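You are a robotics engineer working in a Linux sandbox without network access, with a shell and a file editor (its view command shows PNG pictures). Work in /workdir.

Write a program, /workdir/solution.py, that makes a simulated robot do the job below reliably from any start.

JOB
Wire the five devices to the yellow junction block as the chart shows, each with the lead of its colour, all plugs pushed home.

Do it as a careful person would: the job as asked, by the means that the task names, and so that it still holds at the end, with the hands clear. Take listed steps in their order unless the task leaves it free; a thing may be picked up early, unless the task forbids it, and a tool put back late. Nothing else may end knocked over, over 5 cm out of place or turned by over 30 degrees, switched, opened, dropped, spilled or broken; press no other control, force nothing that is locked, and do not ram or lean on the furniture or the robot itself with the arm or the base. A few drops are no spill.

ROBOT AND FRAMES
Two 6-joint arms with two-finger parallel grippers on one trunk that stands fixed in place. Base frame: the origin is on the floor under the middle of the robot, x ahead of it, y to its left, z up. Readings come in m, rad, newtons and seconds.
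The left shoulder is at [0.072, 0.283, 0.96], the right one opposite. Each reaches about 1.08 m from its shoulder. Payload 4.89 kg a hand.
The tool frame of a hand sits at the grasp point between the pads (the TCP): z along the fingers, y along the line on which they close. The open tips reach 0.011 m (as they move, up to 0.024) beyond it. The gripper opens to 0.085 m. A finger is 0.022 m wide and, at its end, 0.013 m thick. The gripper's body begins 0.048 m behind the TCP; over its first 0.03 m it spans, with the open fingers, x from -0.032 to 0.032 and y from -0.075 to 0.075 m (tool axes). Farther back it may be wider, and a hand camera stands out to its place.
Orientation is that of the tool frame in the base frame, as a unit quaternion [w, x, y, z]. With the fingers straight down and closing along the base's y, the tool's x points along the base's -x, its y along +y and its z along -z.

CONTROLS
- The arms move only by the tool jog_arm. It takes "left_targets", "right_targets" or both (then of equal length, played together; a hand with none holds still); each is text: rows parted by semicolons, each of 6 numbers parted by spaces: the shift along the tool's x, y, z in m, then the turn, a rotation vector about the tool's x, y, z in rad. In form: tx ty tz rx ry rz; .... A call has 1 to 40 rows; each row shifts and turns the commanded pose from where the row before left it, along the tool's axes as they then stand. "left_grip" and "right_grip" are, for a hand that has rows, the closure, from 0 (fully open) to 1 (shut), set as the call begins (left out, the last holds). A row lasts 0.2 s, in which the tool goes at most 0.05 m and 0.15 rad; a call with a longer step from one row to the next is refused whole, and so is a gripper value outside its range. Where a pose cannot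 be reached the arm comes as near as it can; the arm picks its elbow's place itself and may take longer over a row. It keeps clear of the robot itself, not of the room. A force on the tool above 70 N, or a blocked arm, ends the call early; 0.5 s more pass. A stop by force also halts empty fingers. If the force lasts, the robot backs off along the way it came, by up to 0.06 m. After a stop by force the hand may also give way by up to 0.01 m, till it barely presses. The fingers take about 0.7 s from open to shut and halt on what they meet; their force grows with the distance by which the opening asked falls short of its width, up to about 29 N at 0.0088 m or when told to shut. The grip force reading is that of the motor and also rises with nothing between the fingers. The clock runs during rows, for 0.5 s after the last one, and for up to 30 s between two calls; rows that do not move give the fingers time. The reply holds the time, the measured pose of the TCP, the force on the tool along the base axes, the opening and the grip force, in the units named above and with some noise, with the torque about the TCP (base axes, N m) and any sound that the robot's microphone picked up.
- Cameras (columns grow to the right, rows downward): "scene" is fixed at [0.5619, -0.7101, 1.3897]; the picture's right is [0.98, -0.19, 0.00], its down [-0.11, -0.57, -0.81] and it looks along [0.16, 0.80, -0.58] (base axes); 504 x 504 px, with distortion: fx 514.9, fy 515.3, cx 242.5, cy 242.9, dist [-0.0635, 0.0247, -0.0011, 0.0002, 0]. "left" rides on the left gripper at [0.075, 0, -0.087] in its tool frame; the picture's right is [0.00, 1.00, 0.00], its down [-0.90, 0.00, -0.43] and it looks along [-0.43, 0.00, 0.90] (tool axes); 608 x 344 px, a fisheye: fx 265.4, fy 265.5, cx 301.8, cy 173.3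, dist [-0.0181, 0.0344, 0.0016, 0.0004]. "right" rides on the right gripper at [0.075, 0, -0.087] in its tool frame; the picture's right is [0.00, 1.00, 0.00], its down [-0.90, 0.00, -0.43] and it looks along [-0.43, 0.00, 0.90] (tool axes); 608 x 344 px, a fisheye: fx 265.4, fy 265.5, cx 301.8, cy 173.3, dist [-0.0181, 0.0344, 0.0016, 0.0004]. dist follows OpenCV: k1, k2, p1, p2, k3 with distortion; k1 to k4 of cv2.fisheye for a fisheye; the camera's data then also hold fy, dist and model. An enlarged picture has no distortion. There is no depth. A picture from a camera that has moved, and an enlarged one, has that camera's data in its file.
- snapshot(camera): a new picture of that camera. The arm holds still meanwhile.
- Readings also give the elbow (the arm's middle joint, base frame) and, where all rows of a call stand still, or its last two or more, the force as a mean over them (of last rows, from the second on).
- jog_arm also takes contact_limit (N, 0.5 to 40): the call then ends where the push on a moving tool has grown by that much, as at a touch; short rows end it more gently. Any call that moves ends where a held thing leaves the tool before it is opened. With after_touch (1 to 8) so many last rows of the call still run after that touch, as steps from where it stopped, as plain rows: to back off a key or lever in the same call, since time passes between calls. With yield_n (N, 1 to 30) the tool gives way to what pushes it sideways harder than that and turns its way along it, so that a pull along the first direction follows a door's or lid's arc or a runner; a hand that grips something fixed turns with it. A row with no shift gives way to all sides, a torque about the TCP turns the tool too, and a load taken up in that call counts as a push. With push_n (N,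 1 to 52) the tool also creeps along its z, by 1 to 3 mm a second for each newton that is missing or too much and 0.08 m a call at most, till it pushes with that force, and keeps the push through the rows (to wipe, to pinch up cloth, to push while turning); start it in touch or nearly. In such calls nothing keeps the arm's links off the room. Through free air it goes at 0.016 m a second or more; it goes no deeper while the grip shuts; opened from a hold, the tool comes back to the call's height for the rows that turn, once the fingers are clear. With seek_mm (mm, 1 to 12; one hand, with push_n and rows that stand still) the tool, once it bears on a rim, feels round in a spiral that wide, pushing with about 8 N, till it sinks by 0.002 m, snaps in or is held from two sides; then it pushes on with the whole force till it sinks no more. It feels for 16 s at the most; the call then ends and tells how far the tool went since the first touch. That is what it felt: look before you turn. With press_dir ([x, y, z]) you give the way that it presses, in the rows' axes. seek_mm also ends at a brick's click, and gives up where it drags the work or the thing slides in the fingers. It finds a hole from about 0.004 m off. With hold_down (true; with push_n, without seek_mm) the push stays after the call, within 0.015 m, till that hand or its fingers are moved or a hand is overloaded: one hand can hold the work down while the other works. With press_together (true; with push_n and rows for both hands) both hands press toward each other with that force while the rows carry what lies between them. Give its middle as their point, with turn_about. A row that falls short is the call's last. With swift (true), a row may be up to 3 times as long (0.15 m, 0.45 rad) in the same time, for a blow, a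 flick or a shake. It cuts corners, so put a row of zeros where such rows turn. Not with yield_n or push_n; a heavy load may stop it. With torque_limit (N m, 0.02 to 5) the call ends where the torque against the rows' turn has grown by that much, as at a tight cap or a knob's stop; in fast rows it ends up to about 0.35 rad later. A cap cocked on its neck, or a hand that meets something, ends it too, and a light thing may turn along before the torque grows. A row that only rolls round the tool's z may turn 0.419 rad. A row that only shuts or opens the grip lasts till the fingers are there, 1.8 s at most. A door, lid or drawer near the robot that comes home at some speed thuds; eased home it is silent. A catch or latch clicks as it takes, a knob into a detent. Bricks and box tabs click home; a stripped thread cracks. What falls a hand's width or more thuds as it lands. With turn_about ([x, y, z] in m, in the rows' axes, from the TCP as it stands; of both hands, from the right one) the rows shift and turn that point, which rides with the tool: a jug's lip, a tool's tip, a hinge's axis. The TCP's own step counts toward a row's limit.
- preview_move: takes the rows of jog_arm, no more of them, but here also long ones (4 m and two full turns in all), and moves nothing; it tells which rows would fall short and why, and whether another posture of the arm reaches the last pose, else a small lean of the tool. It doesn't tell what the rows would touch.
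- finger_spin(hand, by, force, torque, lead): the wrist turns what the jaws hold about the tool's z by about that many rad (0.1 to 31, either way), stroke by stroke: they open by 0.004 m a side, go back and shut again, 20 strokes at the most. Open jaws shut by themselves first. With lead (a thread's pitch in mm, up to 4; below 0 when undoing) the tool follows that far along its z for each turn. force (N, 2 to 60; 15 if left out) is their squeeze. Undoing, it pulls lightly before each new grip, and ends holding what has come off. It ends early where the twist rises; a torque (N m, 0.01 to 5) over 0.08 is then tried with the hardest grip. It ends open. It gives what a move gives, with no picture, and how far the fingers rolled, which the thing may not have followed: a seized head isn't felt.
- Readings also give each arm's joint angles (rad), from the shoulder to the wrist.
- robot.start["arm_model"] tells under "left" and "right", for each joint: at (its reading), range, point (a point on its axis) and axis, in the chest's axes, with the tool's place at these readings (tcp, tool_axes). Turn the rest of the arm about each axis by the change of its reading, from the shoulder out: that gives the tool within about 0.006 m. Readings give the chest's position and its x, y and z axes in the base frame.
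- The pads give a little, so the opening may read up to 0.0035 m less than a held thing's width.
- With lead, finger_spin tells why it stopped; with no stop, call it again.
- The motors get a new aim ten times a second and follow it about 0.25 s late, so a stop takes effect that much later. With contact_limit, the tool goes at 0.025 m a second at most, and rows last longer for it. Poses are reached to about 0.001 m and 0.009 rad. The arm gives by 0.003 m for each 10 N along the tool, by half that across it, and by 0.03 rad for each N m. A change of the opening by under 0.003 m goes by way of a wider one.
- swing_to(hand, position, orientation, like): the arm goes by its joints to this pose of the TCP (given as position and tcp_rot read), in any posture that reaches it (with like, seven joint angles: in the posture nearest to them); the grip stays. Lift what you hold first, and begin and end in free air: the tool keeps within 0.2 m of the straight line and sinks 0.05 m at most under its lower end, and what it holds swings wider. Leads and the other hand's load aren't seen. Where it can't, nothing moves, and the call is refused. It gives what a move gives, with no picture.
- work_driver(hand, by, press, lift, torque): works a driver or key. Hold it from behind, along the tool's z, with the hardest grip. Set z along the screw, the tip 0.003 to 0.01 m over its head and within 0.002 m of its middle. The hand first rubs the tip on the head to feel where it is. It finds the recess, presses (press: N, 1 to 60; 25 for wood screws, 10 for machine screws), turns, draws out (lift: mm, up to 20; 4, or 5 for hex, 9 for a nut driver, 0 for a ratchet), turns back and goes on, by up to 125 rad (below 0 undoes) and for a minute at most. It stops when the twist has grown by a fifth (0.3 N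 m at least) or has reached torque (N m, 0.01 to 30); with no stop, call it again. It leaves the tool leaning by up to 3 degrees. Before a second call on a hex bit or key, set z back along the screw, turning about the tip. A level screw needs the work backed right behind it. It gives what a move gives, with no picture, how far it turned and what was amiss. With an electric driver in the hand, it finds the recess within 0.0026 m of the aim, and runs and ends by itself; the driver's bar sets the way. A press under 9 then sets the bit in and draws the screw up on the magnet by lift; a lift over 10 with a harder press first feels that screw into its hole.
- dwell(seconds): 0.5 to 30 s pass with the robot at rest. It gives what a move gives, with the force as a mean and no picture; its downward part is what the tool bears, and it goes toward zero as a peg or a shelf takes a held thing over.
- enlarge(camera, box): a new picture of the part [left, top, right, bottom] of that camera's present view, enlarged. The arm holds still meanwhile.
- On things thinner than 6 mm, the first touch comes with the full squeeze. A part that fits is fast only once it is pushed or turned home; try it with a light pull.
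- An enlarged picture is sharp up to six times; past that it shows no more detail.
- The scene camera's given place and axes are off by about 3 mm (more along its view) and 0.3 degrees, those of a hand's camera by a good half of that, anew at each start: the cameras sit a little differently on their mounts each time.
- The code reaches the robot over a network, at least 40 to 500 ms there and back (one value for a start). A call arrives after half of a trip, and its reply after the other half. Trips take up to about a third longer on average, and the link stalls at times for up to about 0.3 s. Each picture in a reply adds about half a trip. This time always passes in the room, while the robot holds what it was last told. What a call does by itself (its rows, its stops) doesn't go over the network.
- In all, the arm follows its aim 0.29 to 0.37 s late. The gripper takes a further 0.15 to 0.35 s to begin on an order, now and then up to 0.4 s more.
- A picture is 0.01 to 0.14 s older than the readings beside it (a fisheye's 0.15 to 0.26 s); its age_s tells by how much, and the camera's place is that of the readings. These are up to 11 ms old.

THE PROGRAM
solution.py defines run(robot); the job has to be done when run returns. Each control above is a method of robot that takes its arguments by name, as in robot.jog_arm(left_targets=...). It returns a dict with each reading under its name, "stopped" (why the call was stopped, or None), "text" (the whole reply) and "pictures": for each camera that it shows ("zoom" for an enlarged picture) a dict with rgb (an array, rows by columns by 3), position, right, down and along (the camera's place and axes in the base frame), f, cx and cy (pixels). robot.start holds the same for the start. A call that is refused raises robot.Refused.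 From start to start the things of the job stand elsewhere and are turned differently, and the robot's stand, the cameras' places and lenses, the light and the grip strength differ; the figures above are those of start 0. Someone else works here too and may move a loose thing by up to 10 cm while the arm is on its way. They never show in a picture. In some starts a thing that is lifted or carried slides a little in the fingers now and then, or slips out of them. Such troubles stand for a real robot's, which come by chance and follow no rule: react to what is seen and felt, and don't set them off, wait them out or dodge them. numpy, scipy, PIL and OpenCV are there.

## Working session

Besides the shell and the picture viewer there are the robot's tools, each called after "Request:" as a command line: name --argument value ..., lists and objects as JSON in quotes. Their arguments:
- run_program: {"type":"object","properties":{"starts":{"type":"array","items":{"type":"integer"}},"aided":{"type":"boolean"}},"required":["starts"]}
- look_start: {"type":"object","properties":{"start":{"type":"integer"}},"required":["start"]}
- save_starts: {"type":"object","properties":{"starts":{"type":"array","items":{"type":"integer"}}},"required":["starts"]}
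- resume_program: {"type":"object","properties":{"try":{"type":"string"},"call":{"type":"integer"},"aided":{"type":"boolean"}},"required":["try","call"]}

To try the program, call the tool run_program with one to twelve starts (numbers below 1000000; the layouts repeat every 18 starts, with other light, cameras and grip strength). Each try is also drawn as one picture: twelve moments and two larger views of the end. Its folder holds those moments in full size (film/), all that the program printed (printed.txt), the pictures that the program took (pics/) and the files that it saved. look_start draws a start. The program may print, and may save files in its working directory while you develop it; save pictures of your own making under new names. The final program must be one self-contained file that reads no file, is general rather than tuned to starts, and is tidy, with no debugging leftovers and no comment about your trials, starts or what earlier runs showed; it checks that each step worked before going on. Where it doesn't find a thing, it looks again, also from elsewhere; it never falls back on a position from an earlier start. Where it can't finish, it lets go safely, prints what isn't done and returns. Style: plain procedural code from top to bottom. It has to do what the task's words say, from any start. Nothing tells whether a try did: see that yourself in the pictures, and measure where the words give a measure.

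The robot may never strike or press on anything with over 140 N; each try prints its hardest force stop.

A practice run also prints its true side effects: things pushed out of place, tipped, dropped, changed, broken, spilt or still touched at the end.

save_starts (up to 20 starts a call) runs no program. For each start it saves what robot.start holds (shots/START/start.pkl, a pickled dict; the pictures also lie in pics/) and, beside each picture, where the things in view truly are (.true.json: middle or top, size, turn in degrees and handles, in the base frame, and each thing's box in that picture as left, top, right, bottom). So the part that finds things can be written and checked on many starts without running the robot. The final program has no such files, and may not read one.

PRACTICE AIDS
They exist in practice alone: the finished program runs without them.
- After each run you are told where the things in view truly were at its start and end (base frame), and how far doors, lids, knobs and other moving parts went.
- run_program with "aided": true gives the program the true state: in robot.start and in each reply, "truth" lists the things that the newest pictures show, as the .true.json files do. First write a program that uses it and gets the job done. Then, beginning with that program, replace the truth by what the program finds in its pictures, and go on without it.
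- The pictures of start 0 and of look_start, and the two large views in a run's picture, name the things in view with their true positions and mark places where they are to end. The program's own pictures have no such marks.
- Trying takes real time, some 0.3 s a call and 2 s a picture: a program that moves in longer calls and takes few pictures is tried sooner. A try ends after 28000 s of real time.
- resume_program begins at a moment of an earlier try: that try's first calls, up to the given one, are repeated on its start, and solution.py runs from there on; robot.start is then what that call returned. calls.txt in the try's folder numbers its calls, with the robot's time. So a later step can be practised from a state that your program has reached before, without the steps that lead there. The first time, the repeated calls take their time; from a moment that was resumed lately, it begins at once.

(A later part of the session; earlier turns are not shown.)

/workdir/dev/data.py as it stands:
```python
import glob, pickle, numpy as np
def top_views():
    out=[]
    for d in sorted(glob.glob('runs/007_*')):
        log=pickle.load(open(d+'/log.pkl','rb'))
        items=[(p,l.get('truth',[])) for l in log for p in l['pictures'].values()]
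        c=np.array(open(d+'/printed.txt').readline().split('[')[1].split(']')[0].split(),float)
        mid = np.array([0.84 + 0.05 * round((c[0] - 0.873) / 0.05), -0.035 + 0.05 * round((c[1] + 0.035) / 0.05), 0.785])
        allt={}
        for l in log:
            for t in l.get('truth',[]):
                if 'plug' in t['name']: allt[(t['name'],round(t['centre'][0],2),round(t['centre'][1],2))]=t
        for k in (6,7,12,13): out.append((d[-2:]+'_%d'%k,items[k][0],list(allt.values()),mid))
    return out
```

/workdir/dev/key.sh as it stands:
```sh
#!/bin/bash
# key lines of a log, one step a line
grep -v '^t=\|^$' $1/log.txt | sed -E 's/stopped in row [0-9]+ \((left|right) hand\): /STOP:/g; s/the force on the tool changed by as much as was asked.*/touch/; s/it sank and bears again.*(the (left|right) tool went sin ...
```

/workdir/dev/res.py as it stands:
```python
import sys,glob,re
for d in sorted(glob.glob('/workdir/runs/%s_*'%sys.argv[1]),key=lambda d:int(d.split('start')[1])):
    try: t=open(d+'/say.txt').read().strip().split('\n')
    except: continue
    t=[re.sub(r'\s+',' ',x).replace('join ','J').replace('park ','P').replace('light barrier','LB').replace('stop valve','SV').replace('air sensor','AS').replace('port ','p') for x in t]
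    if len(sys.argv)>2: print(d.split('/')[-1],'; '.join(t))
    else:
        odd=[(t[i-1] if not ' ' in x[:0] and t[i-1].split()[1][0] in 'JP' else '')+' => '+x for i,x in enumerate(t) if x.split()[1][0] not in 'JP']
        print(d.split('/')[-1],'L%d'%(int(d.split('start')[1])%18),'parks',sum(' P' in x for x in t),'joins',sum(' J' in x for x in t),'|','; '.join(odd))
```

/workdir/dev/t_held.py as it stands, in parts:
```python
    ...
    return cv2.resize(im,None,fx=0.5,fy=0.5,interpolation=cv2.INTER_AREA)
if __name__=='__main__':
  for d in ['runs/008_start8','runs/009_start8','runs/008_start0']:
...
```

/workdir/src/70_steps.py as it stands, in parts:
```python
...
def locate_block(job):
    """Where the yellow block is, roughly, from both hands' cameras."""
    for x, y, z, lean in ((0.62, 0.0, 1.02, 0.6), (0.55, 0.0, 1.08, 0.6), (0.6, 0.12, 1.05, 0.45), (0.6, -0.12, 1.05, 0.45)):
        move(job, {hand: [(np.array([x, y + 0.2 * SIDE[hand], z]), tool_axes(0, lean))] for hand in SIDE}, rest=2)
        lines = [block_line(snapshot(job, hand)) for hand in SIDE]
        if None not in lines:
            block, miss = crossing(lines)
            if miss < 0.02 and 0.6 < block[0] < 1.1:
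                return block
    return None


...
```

View /tmp/a.png

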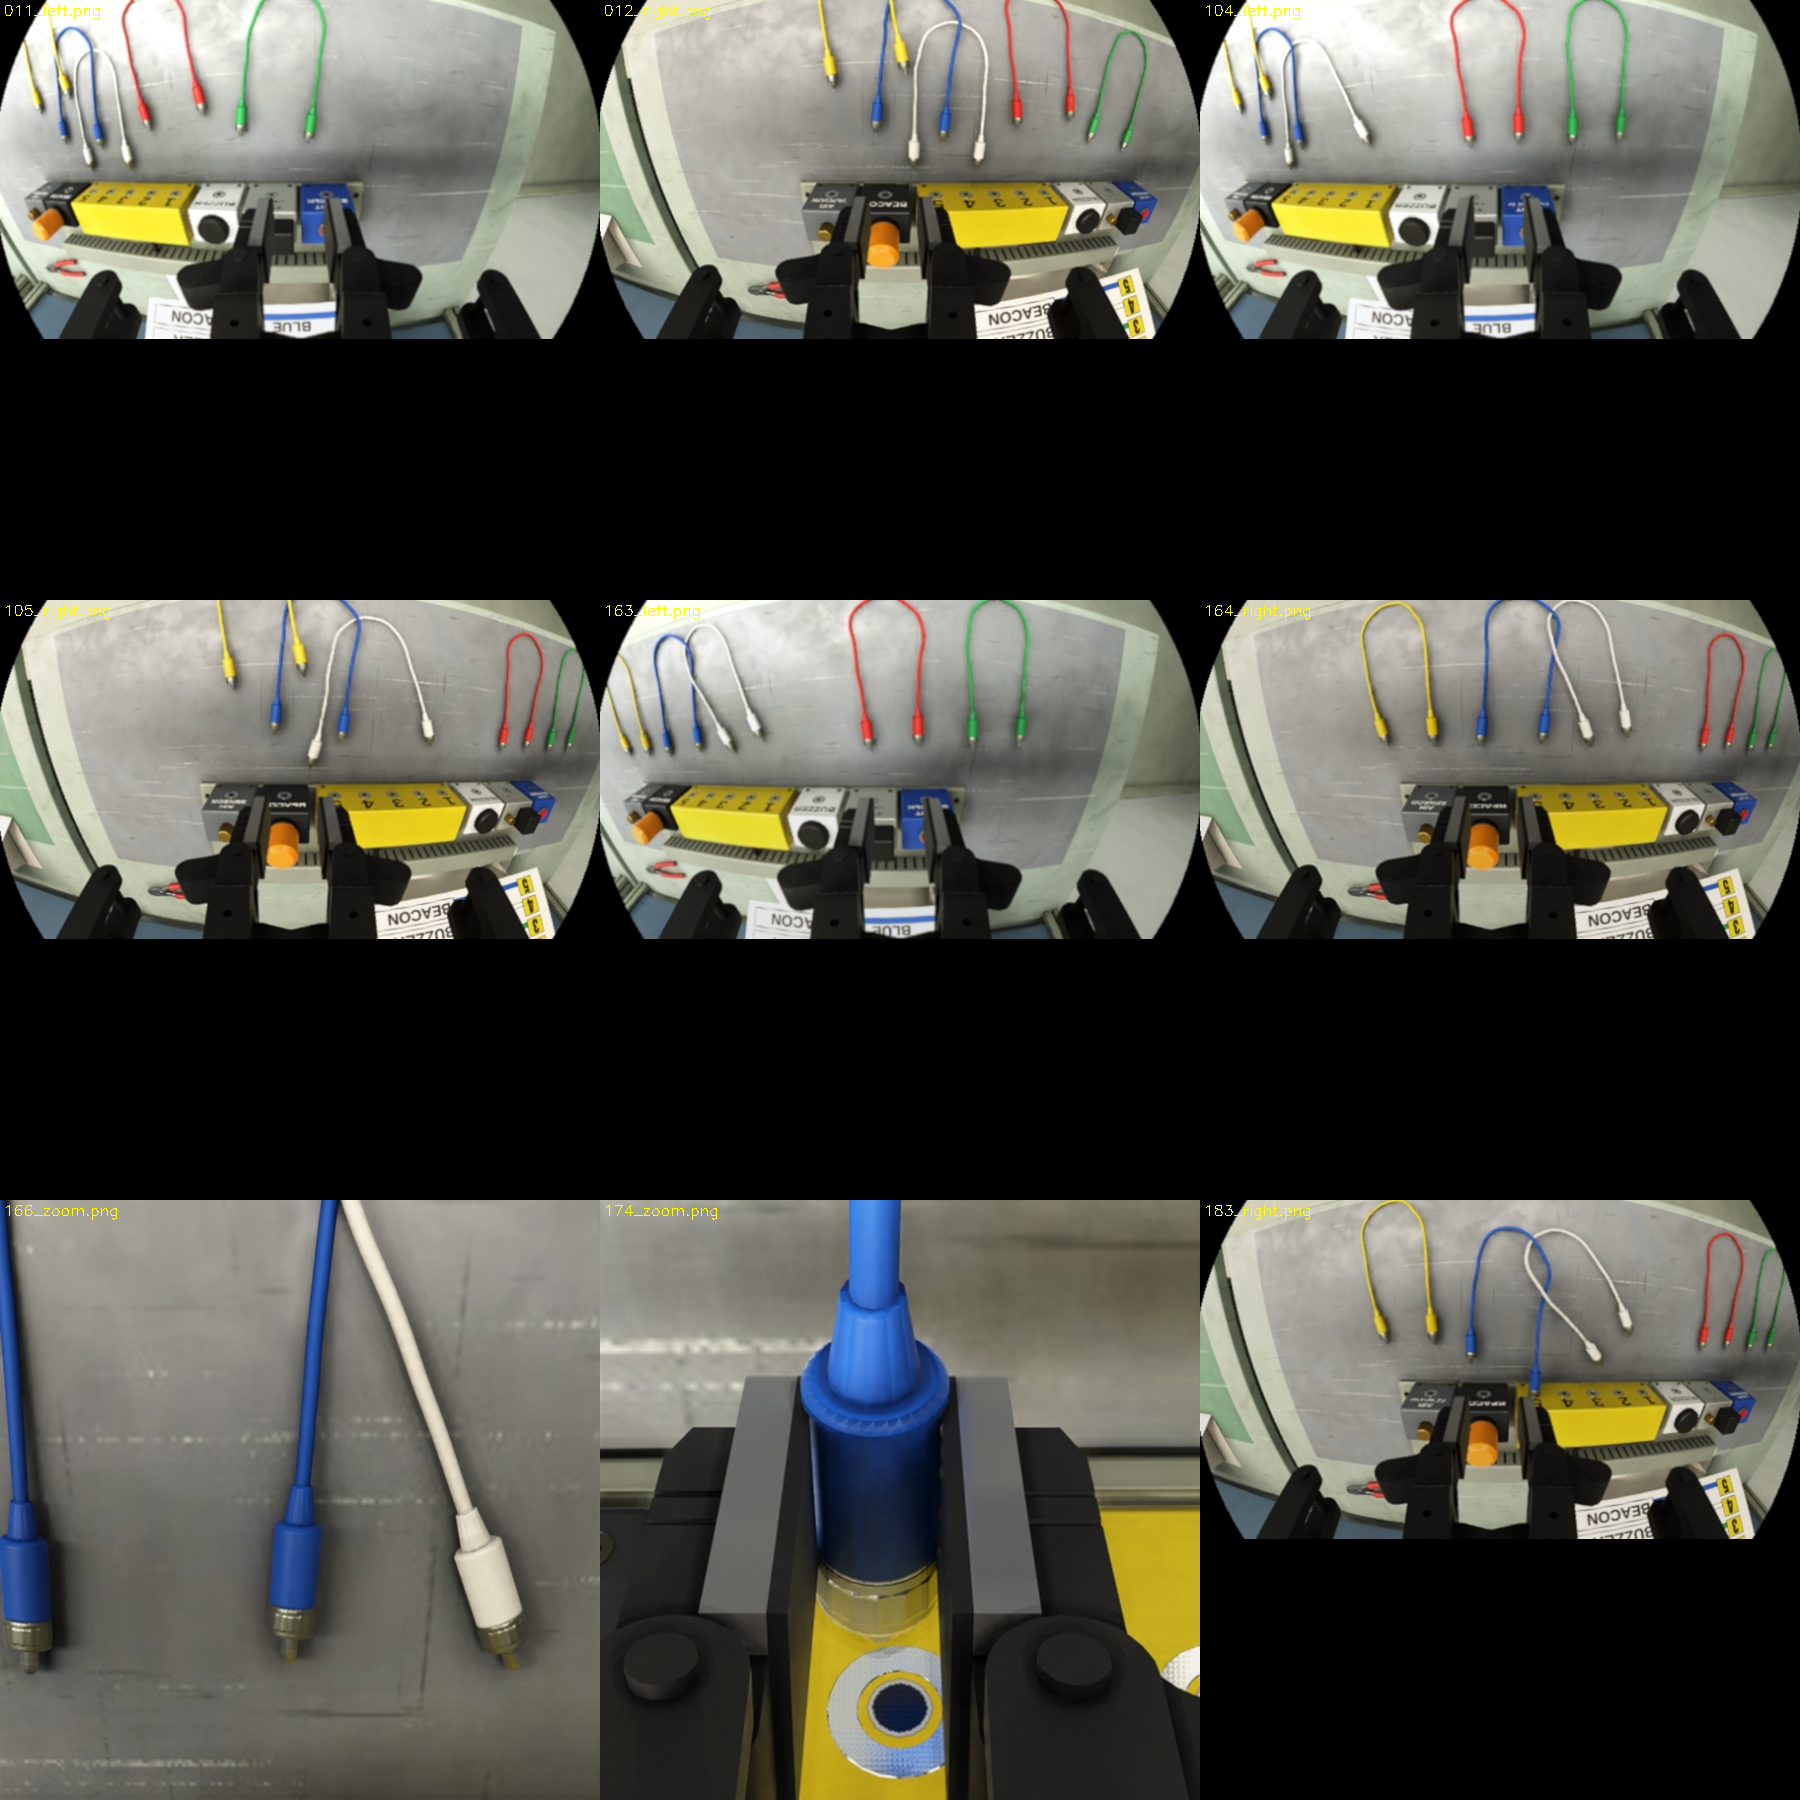

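```bash
cd /workdir && P=runs/012_start38/pics; python3 - <<'E'
import cv2,numpy as np
P='/workdir/runs/012_start38/pics/'
ims=[cv2.resize(cv2.imread(P+f),None,fx=1.5,fy=1.5,interpolation=cv2.INTER_CUBIC) for f in ['216_right.png','232_right.png','235_right.png','238_right.png','257_right.png','256_left.png']]
cv2.imwrite('/tmp/a.png',np.vstack([np.hstack(ims[i:i+2]) for i in (0,2,4)]))
E
cat dev/t_plug.py | head -40; ls dev
```

```text
exec(open('dev/base.py').read()); exec(open('dev/data.py').read())
from scipy import ndimage
from types import SimpleNamespace
exec(open('dev/plugs.py').read())
COL={'red':(255,0,0),'yellow':(255,255,0),'green':(0,255,0),'blue':(0,80,255),'white':(255,255,255)}
import sys
def paint(view):
    im=sum(view.maps[c][...,None]*np.array(v) for c,v in COL.items()).clip(0,255).astype(np.uint8)
    return im
res={c:[] for c in COL}; ims={}
t0=time.time(); FA=[]
for name,pic,tr,mid in top_views():
    v=top_view(pic,[mid[0]-0.115,pic['position'][1],0.7465],(0.21,0.5),0.001)
    ims[name]=np.vstack([v.img.transpose(1,0,2)[::-1,::-1],paint(v).transpose(1,0,2)[::-1,::-1]])
    for c in COL:
        f=find_plugs(v,c,0.25)
        T=[t for t in tr if t['name']==c+' plug']
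        for t in T:
            u=project(pic,np.array(t['centre'])-[0.03,0,0])
            vis=abs(t['centre'][1]-pic['position'][1])<0.22 and u[1]>3
            m=[p for p in f if np.linalg.norm(p.centre[:2]-t['centre'][:2])<0.01]
            if vis and not m: print('miss',name,c,t['centre'])
            if vis and m:
                p=m[0]; dy=(np.degrees(p.yaw)-t['yaw']-90+180)%360-180
                res[c].append([*(p.centre[:2]-t['centre'][:2])*1000,dy,p.score])
                if abs(dy)>8 or p.score<0.55: print('poor',name,c,np.round(res[c][-1],2))
        for p in f:
            if all(np.linalg.norm(p.centre[:2]-t['centre'][:2])>=0.01 for t in T): FA.append((round(p.score,2),name,c,np.round(p.centre-mid,2)[:2]))
print(time.time()-t0)
for c in COL:
    a=np.array(res[c]); print(c,len(a),a.mean(0),a.std(0),a[:,3].min())
print(len(FA),*sorted(FA,key=lambda x:-x[0])[:6],sep='\n')
n=sys.argv[1:]
cv2.imwrite('pics/b.png',np.hstack([ims[k] for k in n])[:,:,::-1])
base.py
data.py
held.py
key.sh
m1.py
m2.py
m3.py
plugs.py
probe1.py
probe2.py
probe3.py
probe4.py
probe5.py
probe6.py
probe7.py
probe8.py
res.py
sheet.py
short.sh
sock.py
t_col.py
t_held.py
t_held2.py
t_plug.py
t_prof.py
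t_sock.py
t_sock2.py
t_top.py
t_v.py
```

View /tmp/a.png

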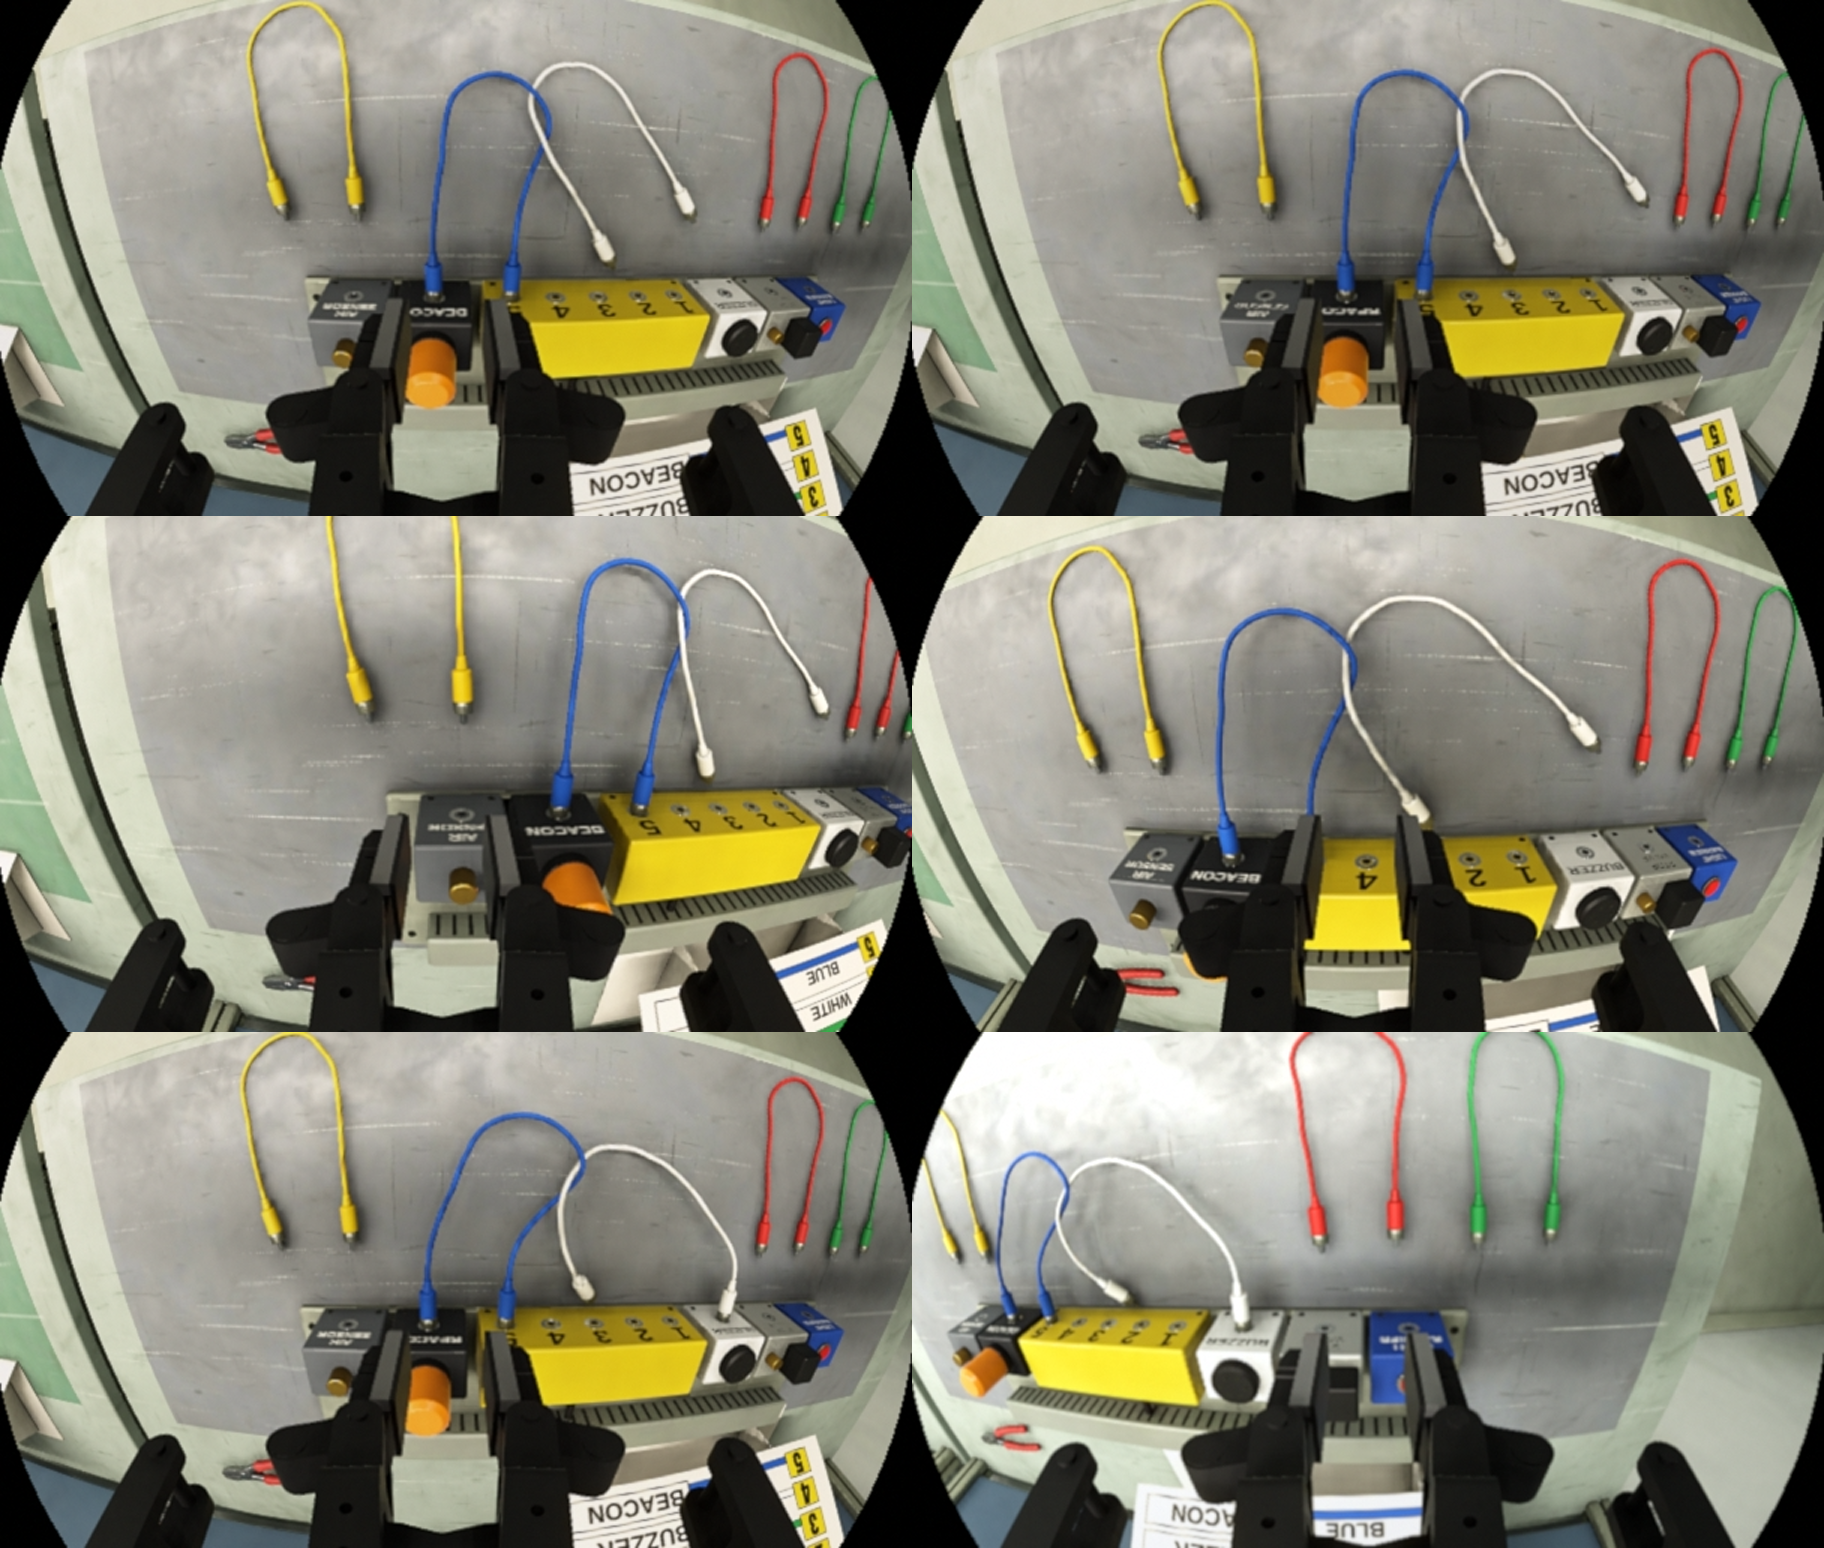

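```bash
cd /workdir && python3 dev/res.py 012 all | grep 'start39\|start49'; dev/key.sh runs/012_start39 600 | grep -A1 'join white' | head -24
```

```text
012_start39 29 Pgreen 0.26>0.41; 63 Pgreen 0.18>0.35; 98 Pred 0.24>0.29; 128 Pred 0.17>0.21; 158 Jblue -0.14 beacon; 194 Jblue -0.06 p5; 250 Jwhite 0.01 p4; 285 Jwhite 0.07 buzzer; 309 relay 0.0 False True; 324 Jwhite 0.14 buzzer; 342 relay 0.0 False True; 360 Jwhite 0.09 buzzer; 381 relay 0.0 False True; 399 Jwhite 0.15 buzzer; 417 relay 0.0 False True; 436 Jwhite 0.09 buzzer; 458 relay 0.0 False True; 472 Jwhite 0.14 buzzer; 490 relay 0.0 False True; 508 Jwhite 0.09 buzzer; 546 Jred 0.29 LB; 578 Jred 0.20 p1; 624 Jgreen 0.32 SV; 662 Jgreen 0.37 p3; 714 Jyellow -0.23 AS; 750 Jyellow -0.32 p2
012_start49 34 Pgreen 0.38>0.43; 70 Pgreen 0.29>0.35; 106 Pred 0.15>0.27; 128 no hold; 131 Pred 0.15>0.27; 170 Pred 0.07>0.21; 208 Pwhite 0.08>0.12; 246 Pwhite 0.09>0.13; 282 Pred 0.18>0.21; 318 Jblue -0.15 beacon; 361 Jblue -0.06 p5; 404 Jwhite 0.13 buzzer; 426 relay 0.0 False True; 448 Jwhite 0.08 buzzer; 492 Jwhite 0.02 p4; 541 Jred 0.24 LB; 587 Jred 0.18 p1; 608 no hold; 611 Jred 0.18 p1; 630 no hold; 634 Jred 0.18 p1; 655 no hold; 658 Jred 0.17 p1; 677 no hold; 680 Jred 0.17 p1; 697 no hold; 700 Jred 0.16 p1; 720 no hold; 723 Jred 0.16 p1; 748 no hold; 752 Jred 0.16 p1; 783 no hold; 786 Jred 0.18 p1; 806 no hold; 809 Jred 0.18 p1; 828 relay 0.071 False True; 843 Jred 0.12 p1; 867 relay 0.0 False True; 882 Jred 0.07 p1; 922 Jgreen 0.35 SV; 968 Jgreen 0.42 p3; 1027 Jyellow -0.22 AS; 1068 Jyellow -0.31 p2; 1133 press again buzzer
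>>> join white 0.01 port 4|look white 0.003/0.063/33 s0.92 err -0.4 -1.0 1.0 yaw -1 tilt 90|last 0.003/0.061/33 s0.88 err 2.2 -0.5 1.0 yaw -1 tilt 90|height 4.4 miss 0.7|held slide [ 3.6 -1.3 -2.3] pitch 3.1 err [ 2.8 -1.2 -1.7] tilt 90 score 0.49|marks [([-0.5, 2.4], 0.26), ([11.1, -10.3], 0.18)]| #120 276.3 r [ 0.8131 -0.175 0.8082] F [-0.5, 0.4, 0.4] w 0.0126 seek_mm STOP:went[0.0078, 0.0006, 0.0003] heard: snap STOP:sank|gap -3.9 score 0.51|
>>> join white 0.07 buzzer|look white 0.067/0.131/42 s0.89 err 2.3 -1.6 0.0 yaw -0 tilt 90|last 0.068/0.129/42 s0.89 err 4.1 -0.9 0.0 yaw -0 tilt 90|height 2.8 miss 0.6|held slide [ 6.5 -2.7 -8.6] pitch 7.0 err [ 6.3 -2.3 -8.7] tilt 90 score 0.48|
>>> relay 0.0 False True|
>>> join white 0.14 buzzer|look white 0.145/0.078/39 s0.89 err 1.6 -1.2 0.0 yaw -1 tilt 90|last 0.145/0.075/40 s0.89 err 3.6 -0.8 0.0 yaw -0 tilt 90|height 2.9 miss 0.7|held slide [ 4.4 -0.5 -8.9] pitch 4.0 err [ 4.7 -1.4 -7.6] tilt 89 score 0.45|
>>> relay 0.0 False True|
>>> join white 0.09 buzzer|look white 0.090/0.058/22 s0.89 err 1.2 -2.3 0.0 yaw -1 tilt 90|last 0.091/0.054/23 s0.89 err 4.6 -1.7 0.0 yaw 0 tilt 90|height 7.3 miss 0.7|held slide [ 6.4 -2.4 -5.3] pitch 7.8 err [ 5.7 -2.7 -7.8] tilt 91 score 0.49|
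>>> relay 0.0 False True| #166 390.2 l [0.7498 0.0075 0.7692] F [0.8, 0.1, 0.3] w 0.0129 contact_limit STOP:touch|
>>> join white 0.15 buzzer|look white 0.145/0.076/39 s0.89 err 2.7 -1.8 0.0 yaw -1 tilt 90|last 0.147/0.076/39 s0.89 err 2.9 -0.2 0.0 yaw -0 tilt 90|height 3.2 miss 0.3|held slide [ 3.3 -2.9 -8.6] pitch 4.9 err [ 4. -2.6 -6.7] tilt 90 score 0.44|
>>> relay 0.0 False True|
>>> join white 0.09 buzzer|look white 0.092/0.057/21 s0.88 err 2.4 -2.0 0.0 yaw -0 tilt 90|last 0.092/0.055/22 s0.89 err 4.0 -1.7 0.0 yaw 0 tilt 90|height 3.6 miss 0.3|held slide [ 3.7 -2.9 -7.4] pitch 2.5 err [ 5.2 -1.5 -5.9] tilt 90 score 0.44|
>>> relay 0.0 False True|
>>> join white 0.14 buzzer|look white 0.145/0.075/39 s0.90 err 1.1 -0.4 0.0 yaw -1 tilt 90|last 0.146/0.072/39 s0.89 err 4.2 -0.1 0.0 yaw -1 tilt 90|height 3.8 miss 1.2|held slide [ 2.8 -1.3 -8.6] pitch 6.7 err [ 5.1 -1.8 -8.2] tilt 90 score 0.45|
>>> relay 0.0 False True|
>>> join white 0.09 buzzer|look white 0.090/0.055/20 s0.88 err 3.5 -2.4 0.0 yaw -0 tilt 90|last 0.091/0.055/20 s0.89 err 2.7 -1.7 0.0 yaw -0 tilt 90|height -0.4 miss 0.5|held slide [-1.1 -3.2 -4.3] pitch -0.6 err [ 1. -3. -2.6] tilt 90 score 0.52|marks [([-1.1, -2.1], 0.17), ([9.4, -11.5], 0.16)]| #227 537.5 l [0.8166 0.0102 0.8055] F [-1.2, 0.2, 0.2] w 0.0132 seek_mm STOP:went[0.0091, 0.0019, -0.0022] heard: snap STOP:sank|gap 2.2 score 0.57|
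>>> join red 0.29 light barrier|look red 0.292/0.058/-9 s0.92 err 1.1 -2.3 1.0 yaw -1 tilt 90|last 0.291/0.056/-9 s0.86 err 3.2 -3.3 1.0 yaw -0 tilt 90|height 5.8 miss 0.2|held slide [-0.4 -1.9 -3.3] pitch 0.6 err [ 1.7 -2.7 -3.5] tilt 90 score 0.55|marks [([0.1, -2.5], 0.25), ([11.0, -12.8], 0.12)]| #244 569.9 l [0.8141 0.1495 0.8048] F [-1.3, -1.1, -0.3] w 0.0128 seek_mm STOP:went[0.0071, 0.0002, 0.0003] heard: snap STOP:sank|gap -0.3 score 0.54|
```

```bash
cd /workdir && dev/key.sh runs/012_start37 500 | grep -A0 'join green'; echo; dev/key.sh runs/012_start49 500 | grep 'join red\|join white\|park red'
```

```text
>>> join green 0.28 stop valve|look green 0.293/0.130/-81 s0.61 err -2.6 -92.1 -0.6 yaw 17 tilt 90|last 0.310/0.135/86 s0.58 err -8.0 -75.6 -0.6 yaw -174 tilt 90|height -21.7 miss 5.0|
--
>>> join green 0.25 stop valve|look green 0.231/0.109/-77 s0.50 err 18.4 -154.1 -0.6 yaw 22 tilt 90|sites [(248, 0.0), (101, 0.036), (112, 0.041), (119, 0.046), (121, 0.051), (165, 0.056), (169, 0.061), (157, 0.066), (138, 0.071), (114, 0.076), (52, 0.081), (33, 0.086)]| #324 822.5 l [0.759 0.3384 0.7705] F [0.0, -1.0, 1.2] w 0.0137 contact_limit STOP:touch|
--
>>> join green 0.34 stop valve|look green None|
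--
>>> join green 0.25 stop valve|look green None|
--
>>> join green 0.32 stop valve|look green 0.315/0.129/132 s0.48 err -7.5 -69.6 -1.6 yaw 54 tilt 90|sites [(95, 0.0), (11, 0.036), (8, 0.041), (9, 0.046), (10, 0.051), (11, 0.056), (12, 0.061), (13, 0.066), (18, 0.071), (61, 0.076), (114, 0.081), (143, 0.086)]| #343 860.8 l [0.7831 0.3055 0.7686] F [0.4, 0.3, 1.4] w 0.0133 contact_limit STOP:touch|
--
>>> join green 0.33 stop valve|look green 0.326/0.131/134 s0.47 err -10.0 -56.5 -0.6 yaw 59 tilt 90|sites [(115, 0.0), (7, 0.036), (8, 0.041), (49, 0.046), (50, 0.051), (51, 0.056), (52, 0.061), (13, 0.066), (14, 0.071), (15, 0.076), (16, 0.081), (47, 0.086)]|
--
>>> join green 0.36 stop valve|look green 0.362/0.121/73 s0.94 err 2.4 2.1 -0.6 yaw 1 tilt 90|sites [(-9, 0.0)]|last 0.366/0.123/73 s0.87 err 0.4 6.1 -0.6 yaw 0 tilt 90|height 6.9 miss 0.7|held slide [ 3. -0.3 -2.2] pitch 0.7 err [ 4.4 -0.3 -3. ] tilt 90 score 0.52|marks [([-1.2, -0.3], 0.4), ([-12.8, -7.1], 0.14)]| #372 941.7 l [0.8671 0.229 0.8047] F [-1.3, 0.5, 0.1] w 0.0128 seek_mm STOP:went[0.0068, 0.0, 0.0003] heard: snap STOP:sank|gap 1.1 score 0.54|
>>> join green 0.36 port 3|look green 0.357/0.090/69 s0.94 err 2.6 1.4 -1.6 yaw -0 tilt 90|last 0.360/0.091/69 s0.86 err 2.1 4.8 -1.6 yaw -0 tilt 90|height 5.8 miss 0.1| #386 971.2 l [0.7981 0.3457 0.8499] F [-0.2, -0.4, 0.0] w 0.0001 contact_limit STOP:the held thing left the tool; the commanded pose is now the measured one heard: thud STOP:the held thing left the tool; the commanded pose is now the measured one|
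--
>>> join green 0.36 port 3|look green 0.359/0.093/74 s0.94 err 2.5 2.7 -1.6 yaw -5 tilt 87|last 0.364/0.094/72 s0.86 err 2.0 7.3 -1.6 yaw -6 tilt 87|height 7.3 miss 0.1|held slide [ 3.6 0.5 -2.3] pitch -0.6 err [ 6. -0.1 -4.4] tilt 87 score 0.51|marks [([-0.0, -0.6], 0.31), ([-11.1, -8.9], 0.2)]| #402 1021.0 l [0.8654 0.0153 0.8055] F [-1.7, -0.6, 0.3] w 0.0128 seek_mm STOP:went[0.0069, -0.0002, 0.0001] heard: snap STOP:sank|gap -1.3 score 0.50|

>>> park red 0.15>0.27|look red 0.147/0.155/15 s0.93 err 2.9 1.4 0.2 yaw -0 tilt 90|sites [(90, 0.0), (92, 0.036), (91, 0.041), (83, 0.046), (81, 0.051), (82, 0.056), (89, 0.061), (100, 0.066), (105, 0.071), (101, 0.076), (87, 0.081)]| #47 118.5 l [0.6283 0.0961 0.7699] F [-0.2, 0.0, 0.5] w 0.013 contact_limit STOP:touch|
>>> park red 0.15>0.27|look red 0.148/0.156/15 s0.94 err 2.1 1.9 0.2 yaw -0 tilt 90|sites [(75, 0.0), (98, 0.036), (135, 0.041), (145, 0.046), (147, 0.051), (147, 0.056), (150, 0.061), (119, 0.066), (119, 0.071), (101, 0.076), (79, 0.081), (63, 0.086)]| #57 143.6 l [0.5938 0.0894 0.7665] F [0.7, -0.4, 1.2] w 0.0131 contact_limit STOP:touch|
>>> park red 0.07>0.21|look red 0.069/0.143/-57 s0.94 err 1.1 1.3 0.2 yaw -1 tilt 90|sites [(89, 0.0), (7, 0.036), (8, 0.041), (9, 0.046), (10, 0.051), (11, 0.056), (12, 0.061), (13, 0.066), (15, 0.071), (29, 0.076), (58, 0.081), (127, 0.086)]| #72 197.6 l [0.7178 0.172 0.7696] F [0.4, -0.3, 1.4] w 0.0032 contact_limit STOP:touch|
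>>> park red 0.18>0.21|look red 0.179/0.128/-16 s0.93 err 0.7 0.9 -0.8 yaw -2 tilt 88|last 0.180/0.127/-15 s0.88 err 2.4 1.2 -0.8 yaw -1 tilt 88|height 3.2 miss 0.5|
>>> join white 0.13 buzzer|look white 0.133/0.080/-13 s0.89 err 1.1 -0.2 -0.8 yaw -0 tilt 90|last 0.134/0.076/-12 s0.89 err 4.8 1.1 -0.8 yaw 0 tilt 90|height 7.2 miss 1.2|held slide [ 4.1 2.4 -8.6] pitch 7.2 err [ 5.4 1.3 -7.6] tilt 90 score 0.47|
>>> join white 0.08 buzzer|look white 0.082/0.070/-10 s0.90 err 3.4 2.0 -0.8 yaw -1 tilt 90|last 0.080/0.069/-9 s0.89 err 4.9 0.4 -0.8 yaw 0 tilt 90|height 5.0 miss 0.6|held slide [-1.2 2.1 0.9] pitch 0.3 err [-0.2 1.8 -0.8] tilt 91 score 0.58|marks [([1.5, -1.2], 0.59), ([-11.4, -7.3], 0.14)]| #175 481.5 l [0.8156 0.1105 0.8035] F [-1.6, -0.3, 2.1] w 0.0137 seek_mm STOP:went[0.007, -0.0001, 0.0007] heard: snap STOP:sank|gap 2.7 score 0.58|
>>> join white 0.02 port 4|look white 0.012/0.157/-62 s0.91 err 3.2 -1.7 0.2 yaw -0 tilt 90|last 0.007/0.158/-62 s0.82 err 2.2 -6.1 0.2 yaw -0 tilt 90|height 7.8 miss 0.7| #186 506.6 r [ 0.6768 -0.0159 0.7661] F [0.1, -0.4, 0.5] w 0.0243 contact_limit STOP:touch|held slide [-2.1 0. 2.1] pitch 0.0 err [0.4 0. 1.9] tilt 90 score 0.55|marks [([0.5, -0.3], 0.58), ([-12.8, -1.9], 0.09)]| #192 530.3 r [ 0.8174 -0.0751 0.8052] F [-1.4, 0.1, 0.1] w 0.0128 seek_mm STOP:went[0.0068, -0.0003, 0.0003] heard
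>>> join red 0.24 light barrier|look red 0.244/0.117/48 s0.94 err -0.6 2.7 0.2 yaw -1 tilt 90|last 0.246/0.115/49 s0.89 err 1.0 4.2 0.2 yaw 0 tilt 90|height 3.7 miss 0.5|held slide [ 2.9 0.3 -1.3] pitch 0.7 err [ 2. 1.4 -1.8] tilt 90 score 0.61|marks [([0.5, -1.3], 0.49), ([-10.8, -7.1], 0.13)]| #209 577.2 l [0.816 0.2507 0.8051] F [-0.4, -1.4, 1.2] w 0.013 seek_mm STOP:went[0.007, -0.0002, 0.0003] heard: snap STOP:sank|gap 1.8 score 0.58|
>>> join red 0.18 port 1|look red 0.184/0.050/44 s0.93 err 3.3 1.8 -6.8 yaw -11 tilt 64|sites [(10, 0.0), (40, 0.036), (65, 0.041), (96, 0.046), (125, 0.051), (149, 0.056), (146, 0.061), (118, 0.066), (93, 0.071), (78, 0.076), (59, 0.081), (77, 0.086)]|last 0.189/0.048/38 s0.91 err 4.8 6.6 -6.8 yaw -17 tilt 64|height 9.9 miss 0.3| #220 601.5 l [0.7841 0.1449 0.7793] F [0.3, 0.7, 0.4] w 0.0251 contact_limit STOP:touch|
>>> join red 0.18 port 1|look red 0.180/0.047/43 s0.93 err 2.5 3.2 -5.8 yaw -5 tilt 68|sites [(64, 0.0), (71, 0.036), (98, 0.041), (125, 0.046), (149, 0.051), (145, 0.056), (114, 0.061), (94, 0.066), (82, 0.071), (59, 0.076), (73, 0.081), (91, 0.086)]| #229 623.8 l [0.7289 0.0921 0.7711] F [0.5, 0.5, 2.1] w 0.0132 contact_limit STOP:touch|
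>>> join red 0.18 port 1|look red 0.175/0.043/38 s0.93 err 2.2 1.8 -5.8 yaw -8 tilt 71|sites [(21, 0.0), (60, 0.036), (86, 0.041), (113, 0.046), (136, 0.051), (141, 0.056), (118, 0.061), (137, 0.066), (132, 0.071), (108, 0.076), (112, 0.081), (131, 0.086)]|last 0.179/0.042/29 s0.90 err 3.1 5.8 -5.8 yaw -16 tilt 71|height 5.4 miss 0.4| #239 648.6 l [0.7891 0.1353 0.7765] F [-0.7, -0.1, -0.1] w 0.0251 contact_limit STOP:touch|
>>> join red 0.17 port 1|look red 0.171/0.043/33 s0.93 err 2.9 3.7 -6.8 yaw -18 tilt 65|sites [(50, 0.0), (124, 0.036), (142, 0.041), (149, 0.046), (147, 0.051), (139, 0.056), (117, 0.061), (135, 0.066), (124, 0.071), (97, 0.076), (109, 0.081), (92, 0.086)]|last 0.173/0.039/28 s0.91 err 6.6 6.4 -6.8 yaw -23 tilt 65|height 9.4 miss 0.6| #249 671.4 l [0.7908 0.1299 0.8032] F [-1.3, 1.2, 0.7] w 0.0246 contact_limit STOP:touch|
>>> join red 0.17 port 1|look red 0.167/0.039/30 s0.93 err 3.5 2.5 -5.8 yaw -12 tilt 69|sites [(66, 0.0), (132, 0.036), (144, 0.041), (142, 0.046), (142, 0.051), (128, 0.056), (109, 0.061), (125, 0.066), (109, 0.071), (93, 0.076), (107, 0.081), (127, 0.086)]|last 0.169/0.037/24 s0.90 err 6.3 5.0 -5.8 yaw -19 tilt 69|height 6.2 miss 0.5| #259 691.9 l [0.7931 0.1263 0.8085] F [-0.6, 0.1, 2.8] w 0.0254 contact_limit STOP:touch|
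>>> join red 0.16 port 1|look red 0.164/0.038/29 s0.92 err 4.3 0.8 -5.8 yaw -9 tilt 69|sites [(117, 0.0), (133, 0.036), (147, 0.041), (144, 0.046), (136, 0.051), (121, 0.056), (97, 0.061), (123, 0.066), (102, 0.071), (95, 0.076), (116, 0.081), (136, 0.086)]| #268 713.4 l [0.7281 0.091 0.7711] F [0.3, 0.1, 2.1] w 0.0133 contact_limit STOP:touch|
>>> join red 0.16 port 1|look red 0.165/0.038/25 s0.93 err 3.2 2.1 -5.8 yaw -13 tilt 70|sites [(252, 0.0), (145, 0.036), (142, 0.041), (139, 0.046), (132, 0.051), (112, 0.056), (89, 0.061), (156, 0.066), (138, 0.071), (138, 0.076), (157, 0.081), (166, 0.086)]| #277 736.0 l [0.7399 0.1 0.7695] F [1.0, -0.2, 2.6] w 0.0134 contact_limit STOP:touch| #279 739.9 l [0.7402 0.1009 0.7755] F [-0.2, 0.8, 0.9] w 0.0054 contact_limit STOP:the held thing left the tool; the commanded pose is now the measured 
>>> join red 0.16 port 1|look red 0.167/0.036/23 s0.93 err 3.5 1.6 -4.8 yaw -8 tilt 73|sites [(191, 0.0), (142, 0.036), (142, 0.041), (139, 0.046), (134, 0.051), (155, 0.056), (135, 0.061), (114, 0.066), (178, 0.071), (134, 0.076), (146, 0.081), (167, 0.086)]| #291 771.5 l [0.7378 0.1017 0.8235] F [2.7, 0.6, -1.5] w 0.0039 contact_limit STOP:touch|
>>> join red 0.18 port 1|look red 0.181/0.053/48 s0.92 err 1.4 1.4 -6.8 yaw -17 tilt 65|sites [(91, 0.0), (58, 0.036), (85, 0.041), (112, 0.046), (221, 0.051), (218, 0.056), (191, 0.061), (254, 0.066), (150, 0.071), (141, 0.076), (157, 0.081), (134, 0.086)]| #301 799.9 l [0.758 0.1113 0.7802] F [-3.8, -0.7, 1.0] w 0.0135 contact_limit STOP:touch|
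>>> join red 0.18 port 1|look red 0.175/0.047/40 s0.93 err 3.9 1.7 -5.8 yaw -14 tilt 69|sites [(131, 0.0), (172, 0.036), (187, 0.041), (174, 0.046), (187, 0.051), (158, 0.056), (166, 0.061), (187, 0.066), (120, 0.071), (135, 0.076), (149, 0.081), (124, 0.086)]| #310 821.9 l [0.7315 0.0909 0.7697] F [1.2, 1.1, 1.9] w 0.0142 contact_limit STOP:touch|
>>> join red 0.12 port 1|look red 0.138/0.061/29 s0.87 err 8.4 3.6 -33.8 yaw 0 tilt 114|sites [(-9, 0.0)]|last 0.152/0.045/39 s0.64 err 25.2 17.6 -33.8 yaw 9 tilt 114|height 41.4 miss 0.1|held slide [ 4. 0.8 -1.6] pitch 21.6 err [ 2.9 1. -2.9] tilt 114 score 0.33|
>>> join red 0.07 port 1|look red 0.074/0.057/-20 s0.93 err 1.5 0.6 -0.8 yaw 0 tilt 90|last 0.071/0.053/-20 s0.87 err 5.0 -1.6 -0.8 yaw 0 tilt 90|height 9.7 miss 0.0|held slide [ 1.2 0.8 -4.1] pitch 0.9 err [ 1.7 1. -2.3] tilt 90 score 0.52|marks [([1.5, -0.6], 0.4), ([-10.3, -10.9], 0.15)]| #344 911.8 l [0.815 0.0446 0.8051] F [-0.9, 0.1, -0.4] w 0.013 seek_mm STOP:went[0.007, -0.0003, 0.0003] heard: snap STOP:sank|gap 2.0 score 0.50|
```

```bash
cd /workdir && cat > dev/at.py <<'E'
"""at.py run t0 t1 out [kinds] : sheet of the pictures taken between two times"""
import sys,glob,os,json,cv2,numpy as np
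def pictures(run):
    d='/workdir/runs/'+run
    calls=[l.split() for l in open(d+'/calls.txt')]
    shots=[(int(c[0]),float(c[1])) for c in calls if len(c)>3 and c[3] in('snapshot','enlarge')]
    fs=sorted([f for f in glob.glob(d+'/pics/*.png') if not os.path.basename(f).startswith('000')],key=lambda f:int(os.path.basename(f).split('_')[0]))
    return [(n,t,f) for (n,t),f in zip(shots,fs)],len(shots),len(fs)
if __name__=='__main__':
    P,a,b=pictures(sys.argv[1]); print(a,b)
    kinds=sys.argv[5].split(',') if len(sys.argv)>5 else ['left','right','zoom']
    ims=[]
    for n,t,f in P:
        if float(sys.argv[2])<=t<=float(sys.argv[3]) and any(k in f.split('/')[-1] for k in kinds):
            im=cv2.imread(f); s=min(608/im.shape[1],344/im.shape[0]); im=cv2.resize(im,None,fx=s,fy=s,interpolation=cv2.INTER_AREA)
            cv2.putText(im,'%s #%d t%.0f'%(os.path.basename(f)[:-4],n,t),(3,15),0,0.5,(0,255,255),1); ims.append(im)
    rows=[[]]
    for im in ims:
        if sum(i.shape[1] for i in rows[-1])+im.shape[1]>1830: rows.append([])
        rows[-1].append(im)
    out=np.zeros((344*len(rows),1830,3),np.uint8)
    for r,row in enumerate(rows):
        x=0
        for im in row: out[r*344:r*344+im.shape[0],x:x+im.shape[1]]=im[:344]; x+=im.shape[1]
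    cv2.imwrite(sys.argv[4],out); print(out.shape)
E
python3 dev/at.py 012_start37 660 915 /tmp/a.png left;  python3 dev/at.py 012_start49 400 625 /tmp/b.png left
```

```text
161 161
(1376, 1830, 3)
150 150
(688, 1830, 3)
```

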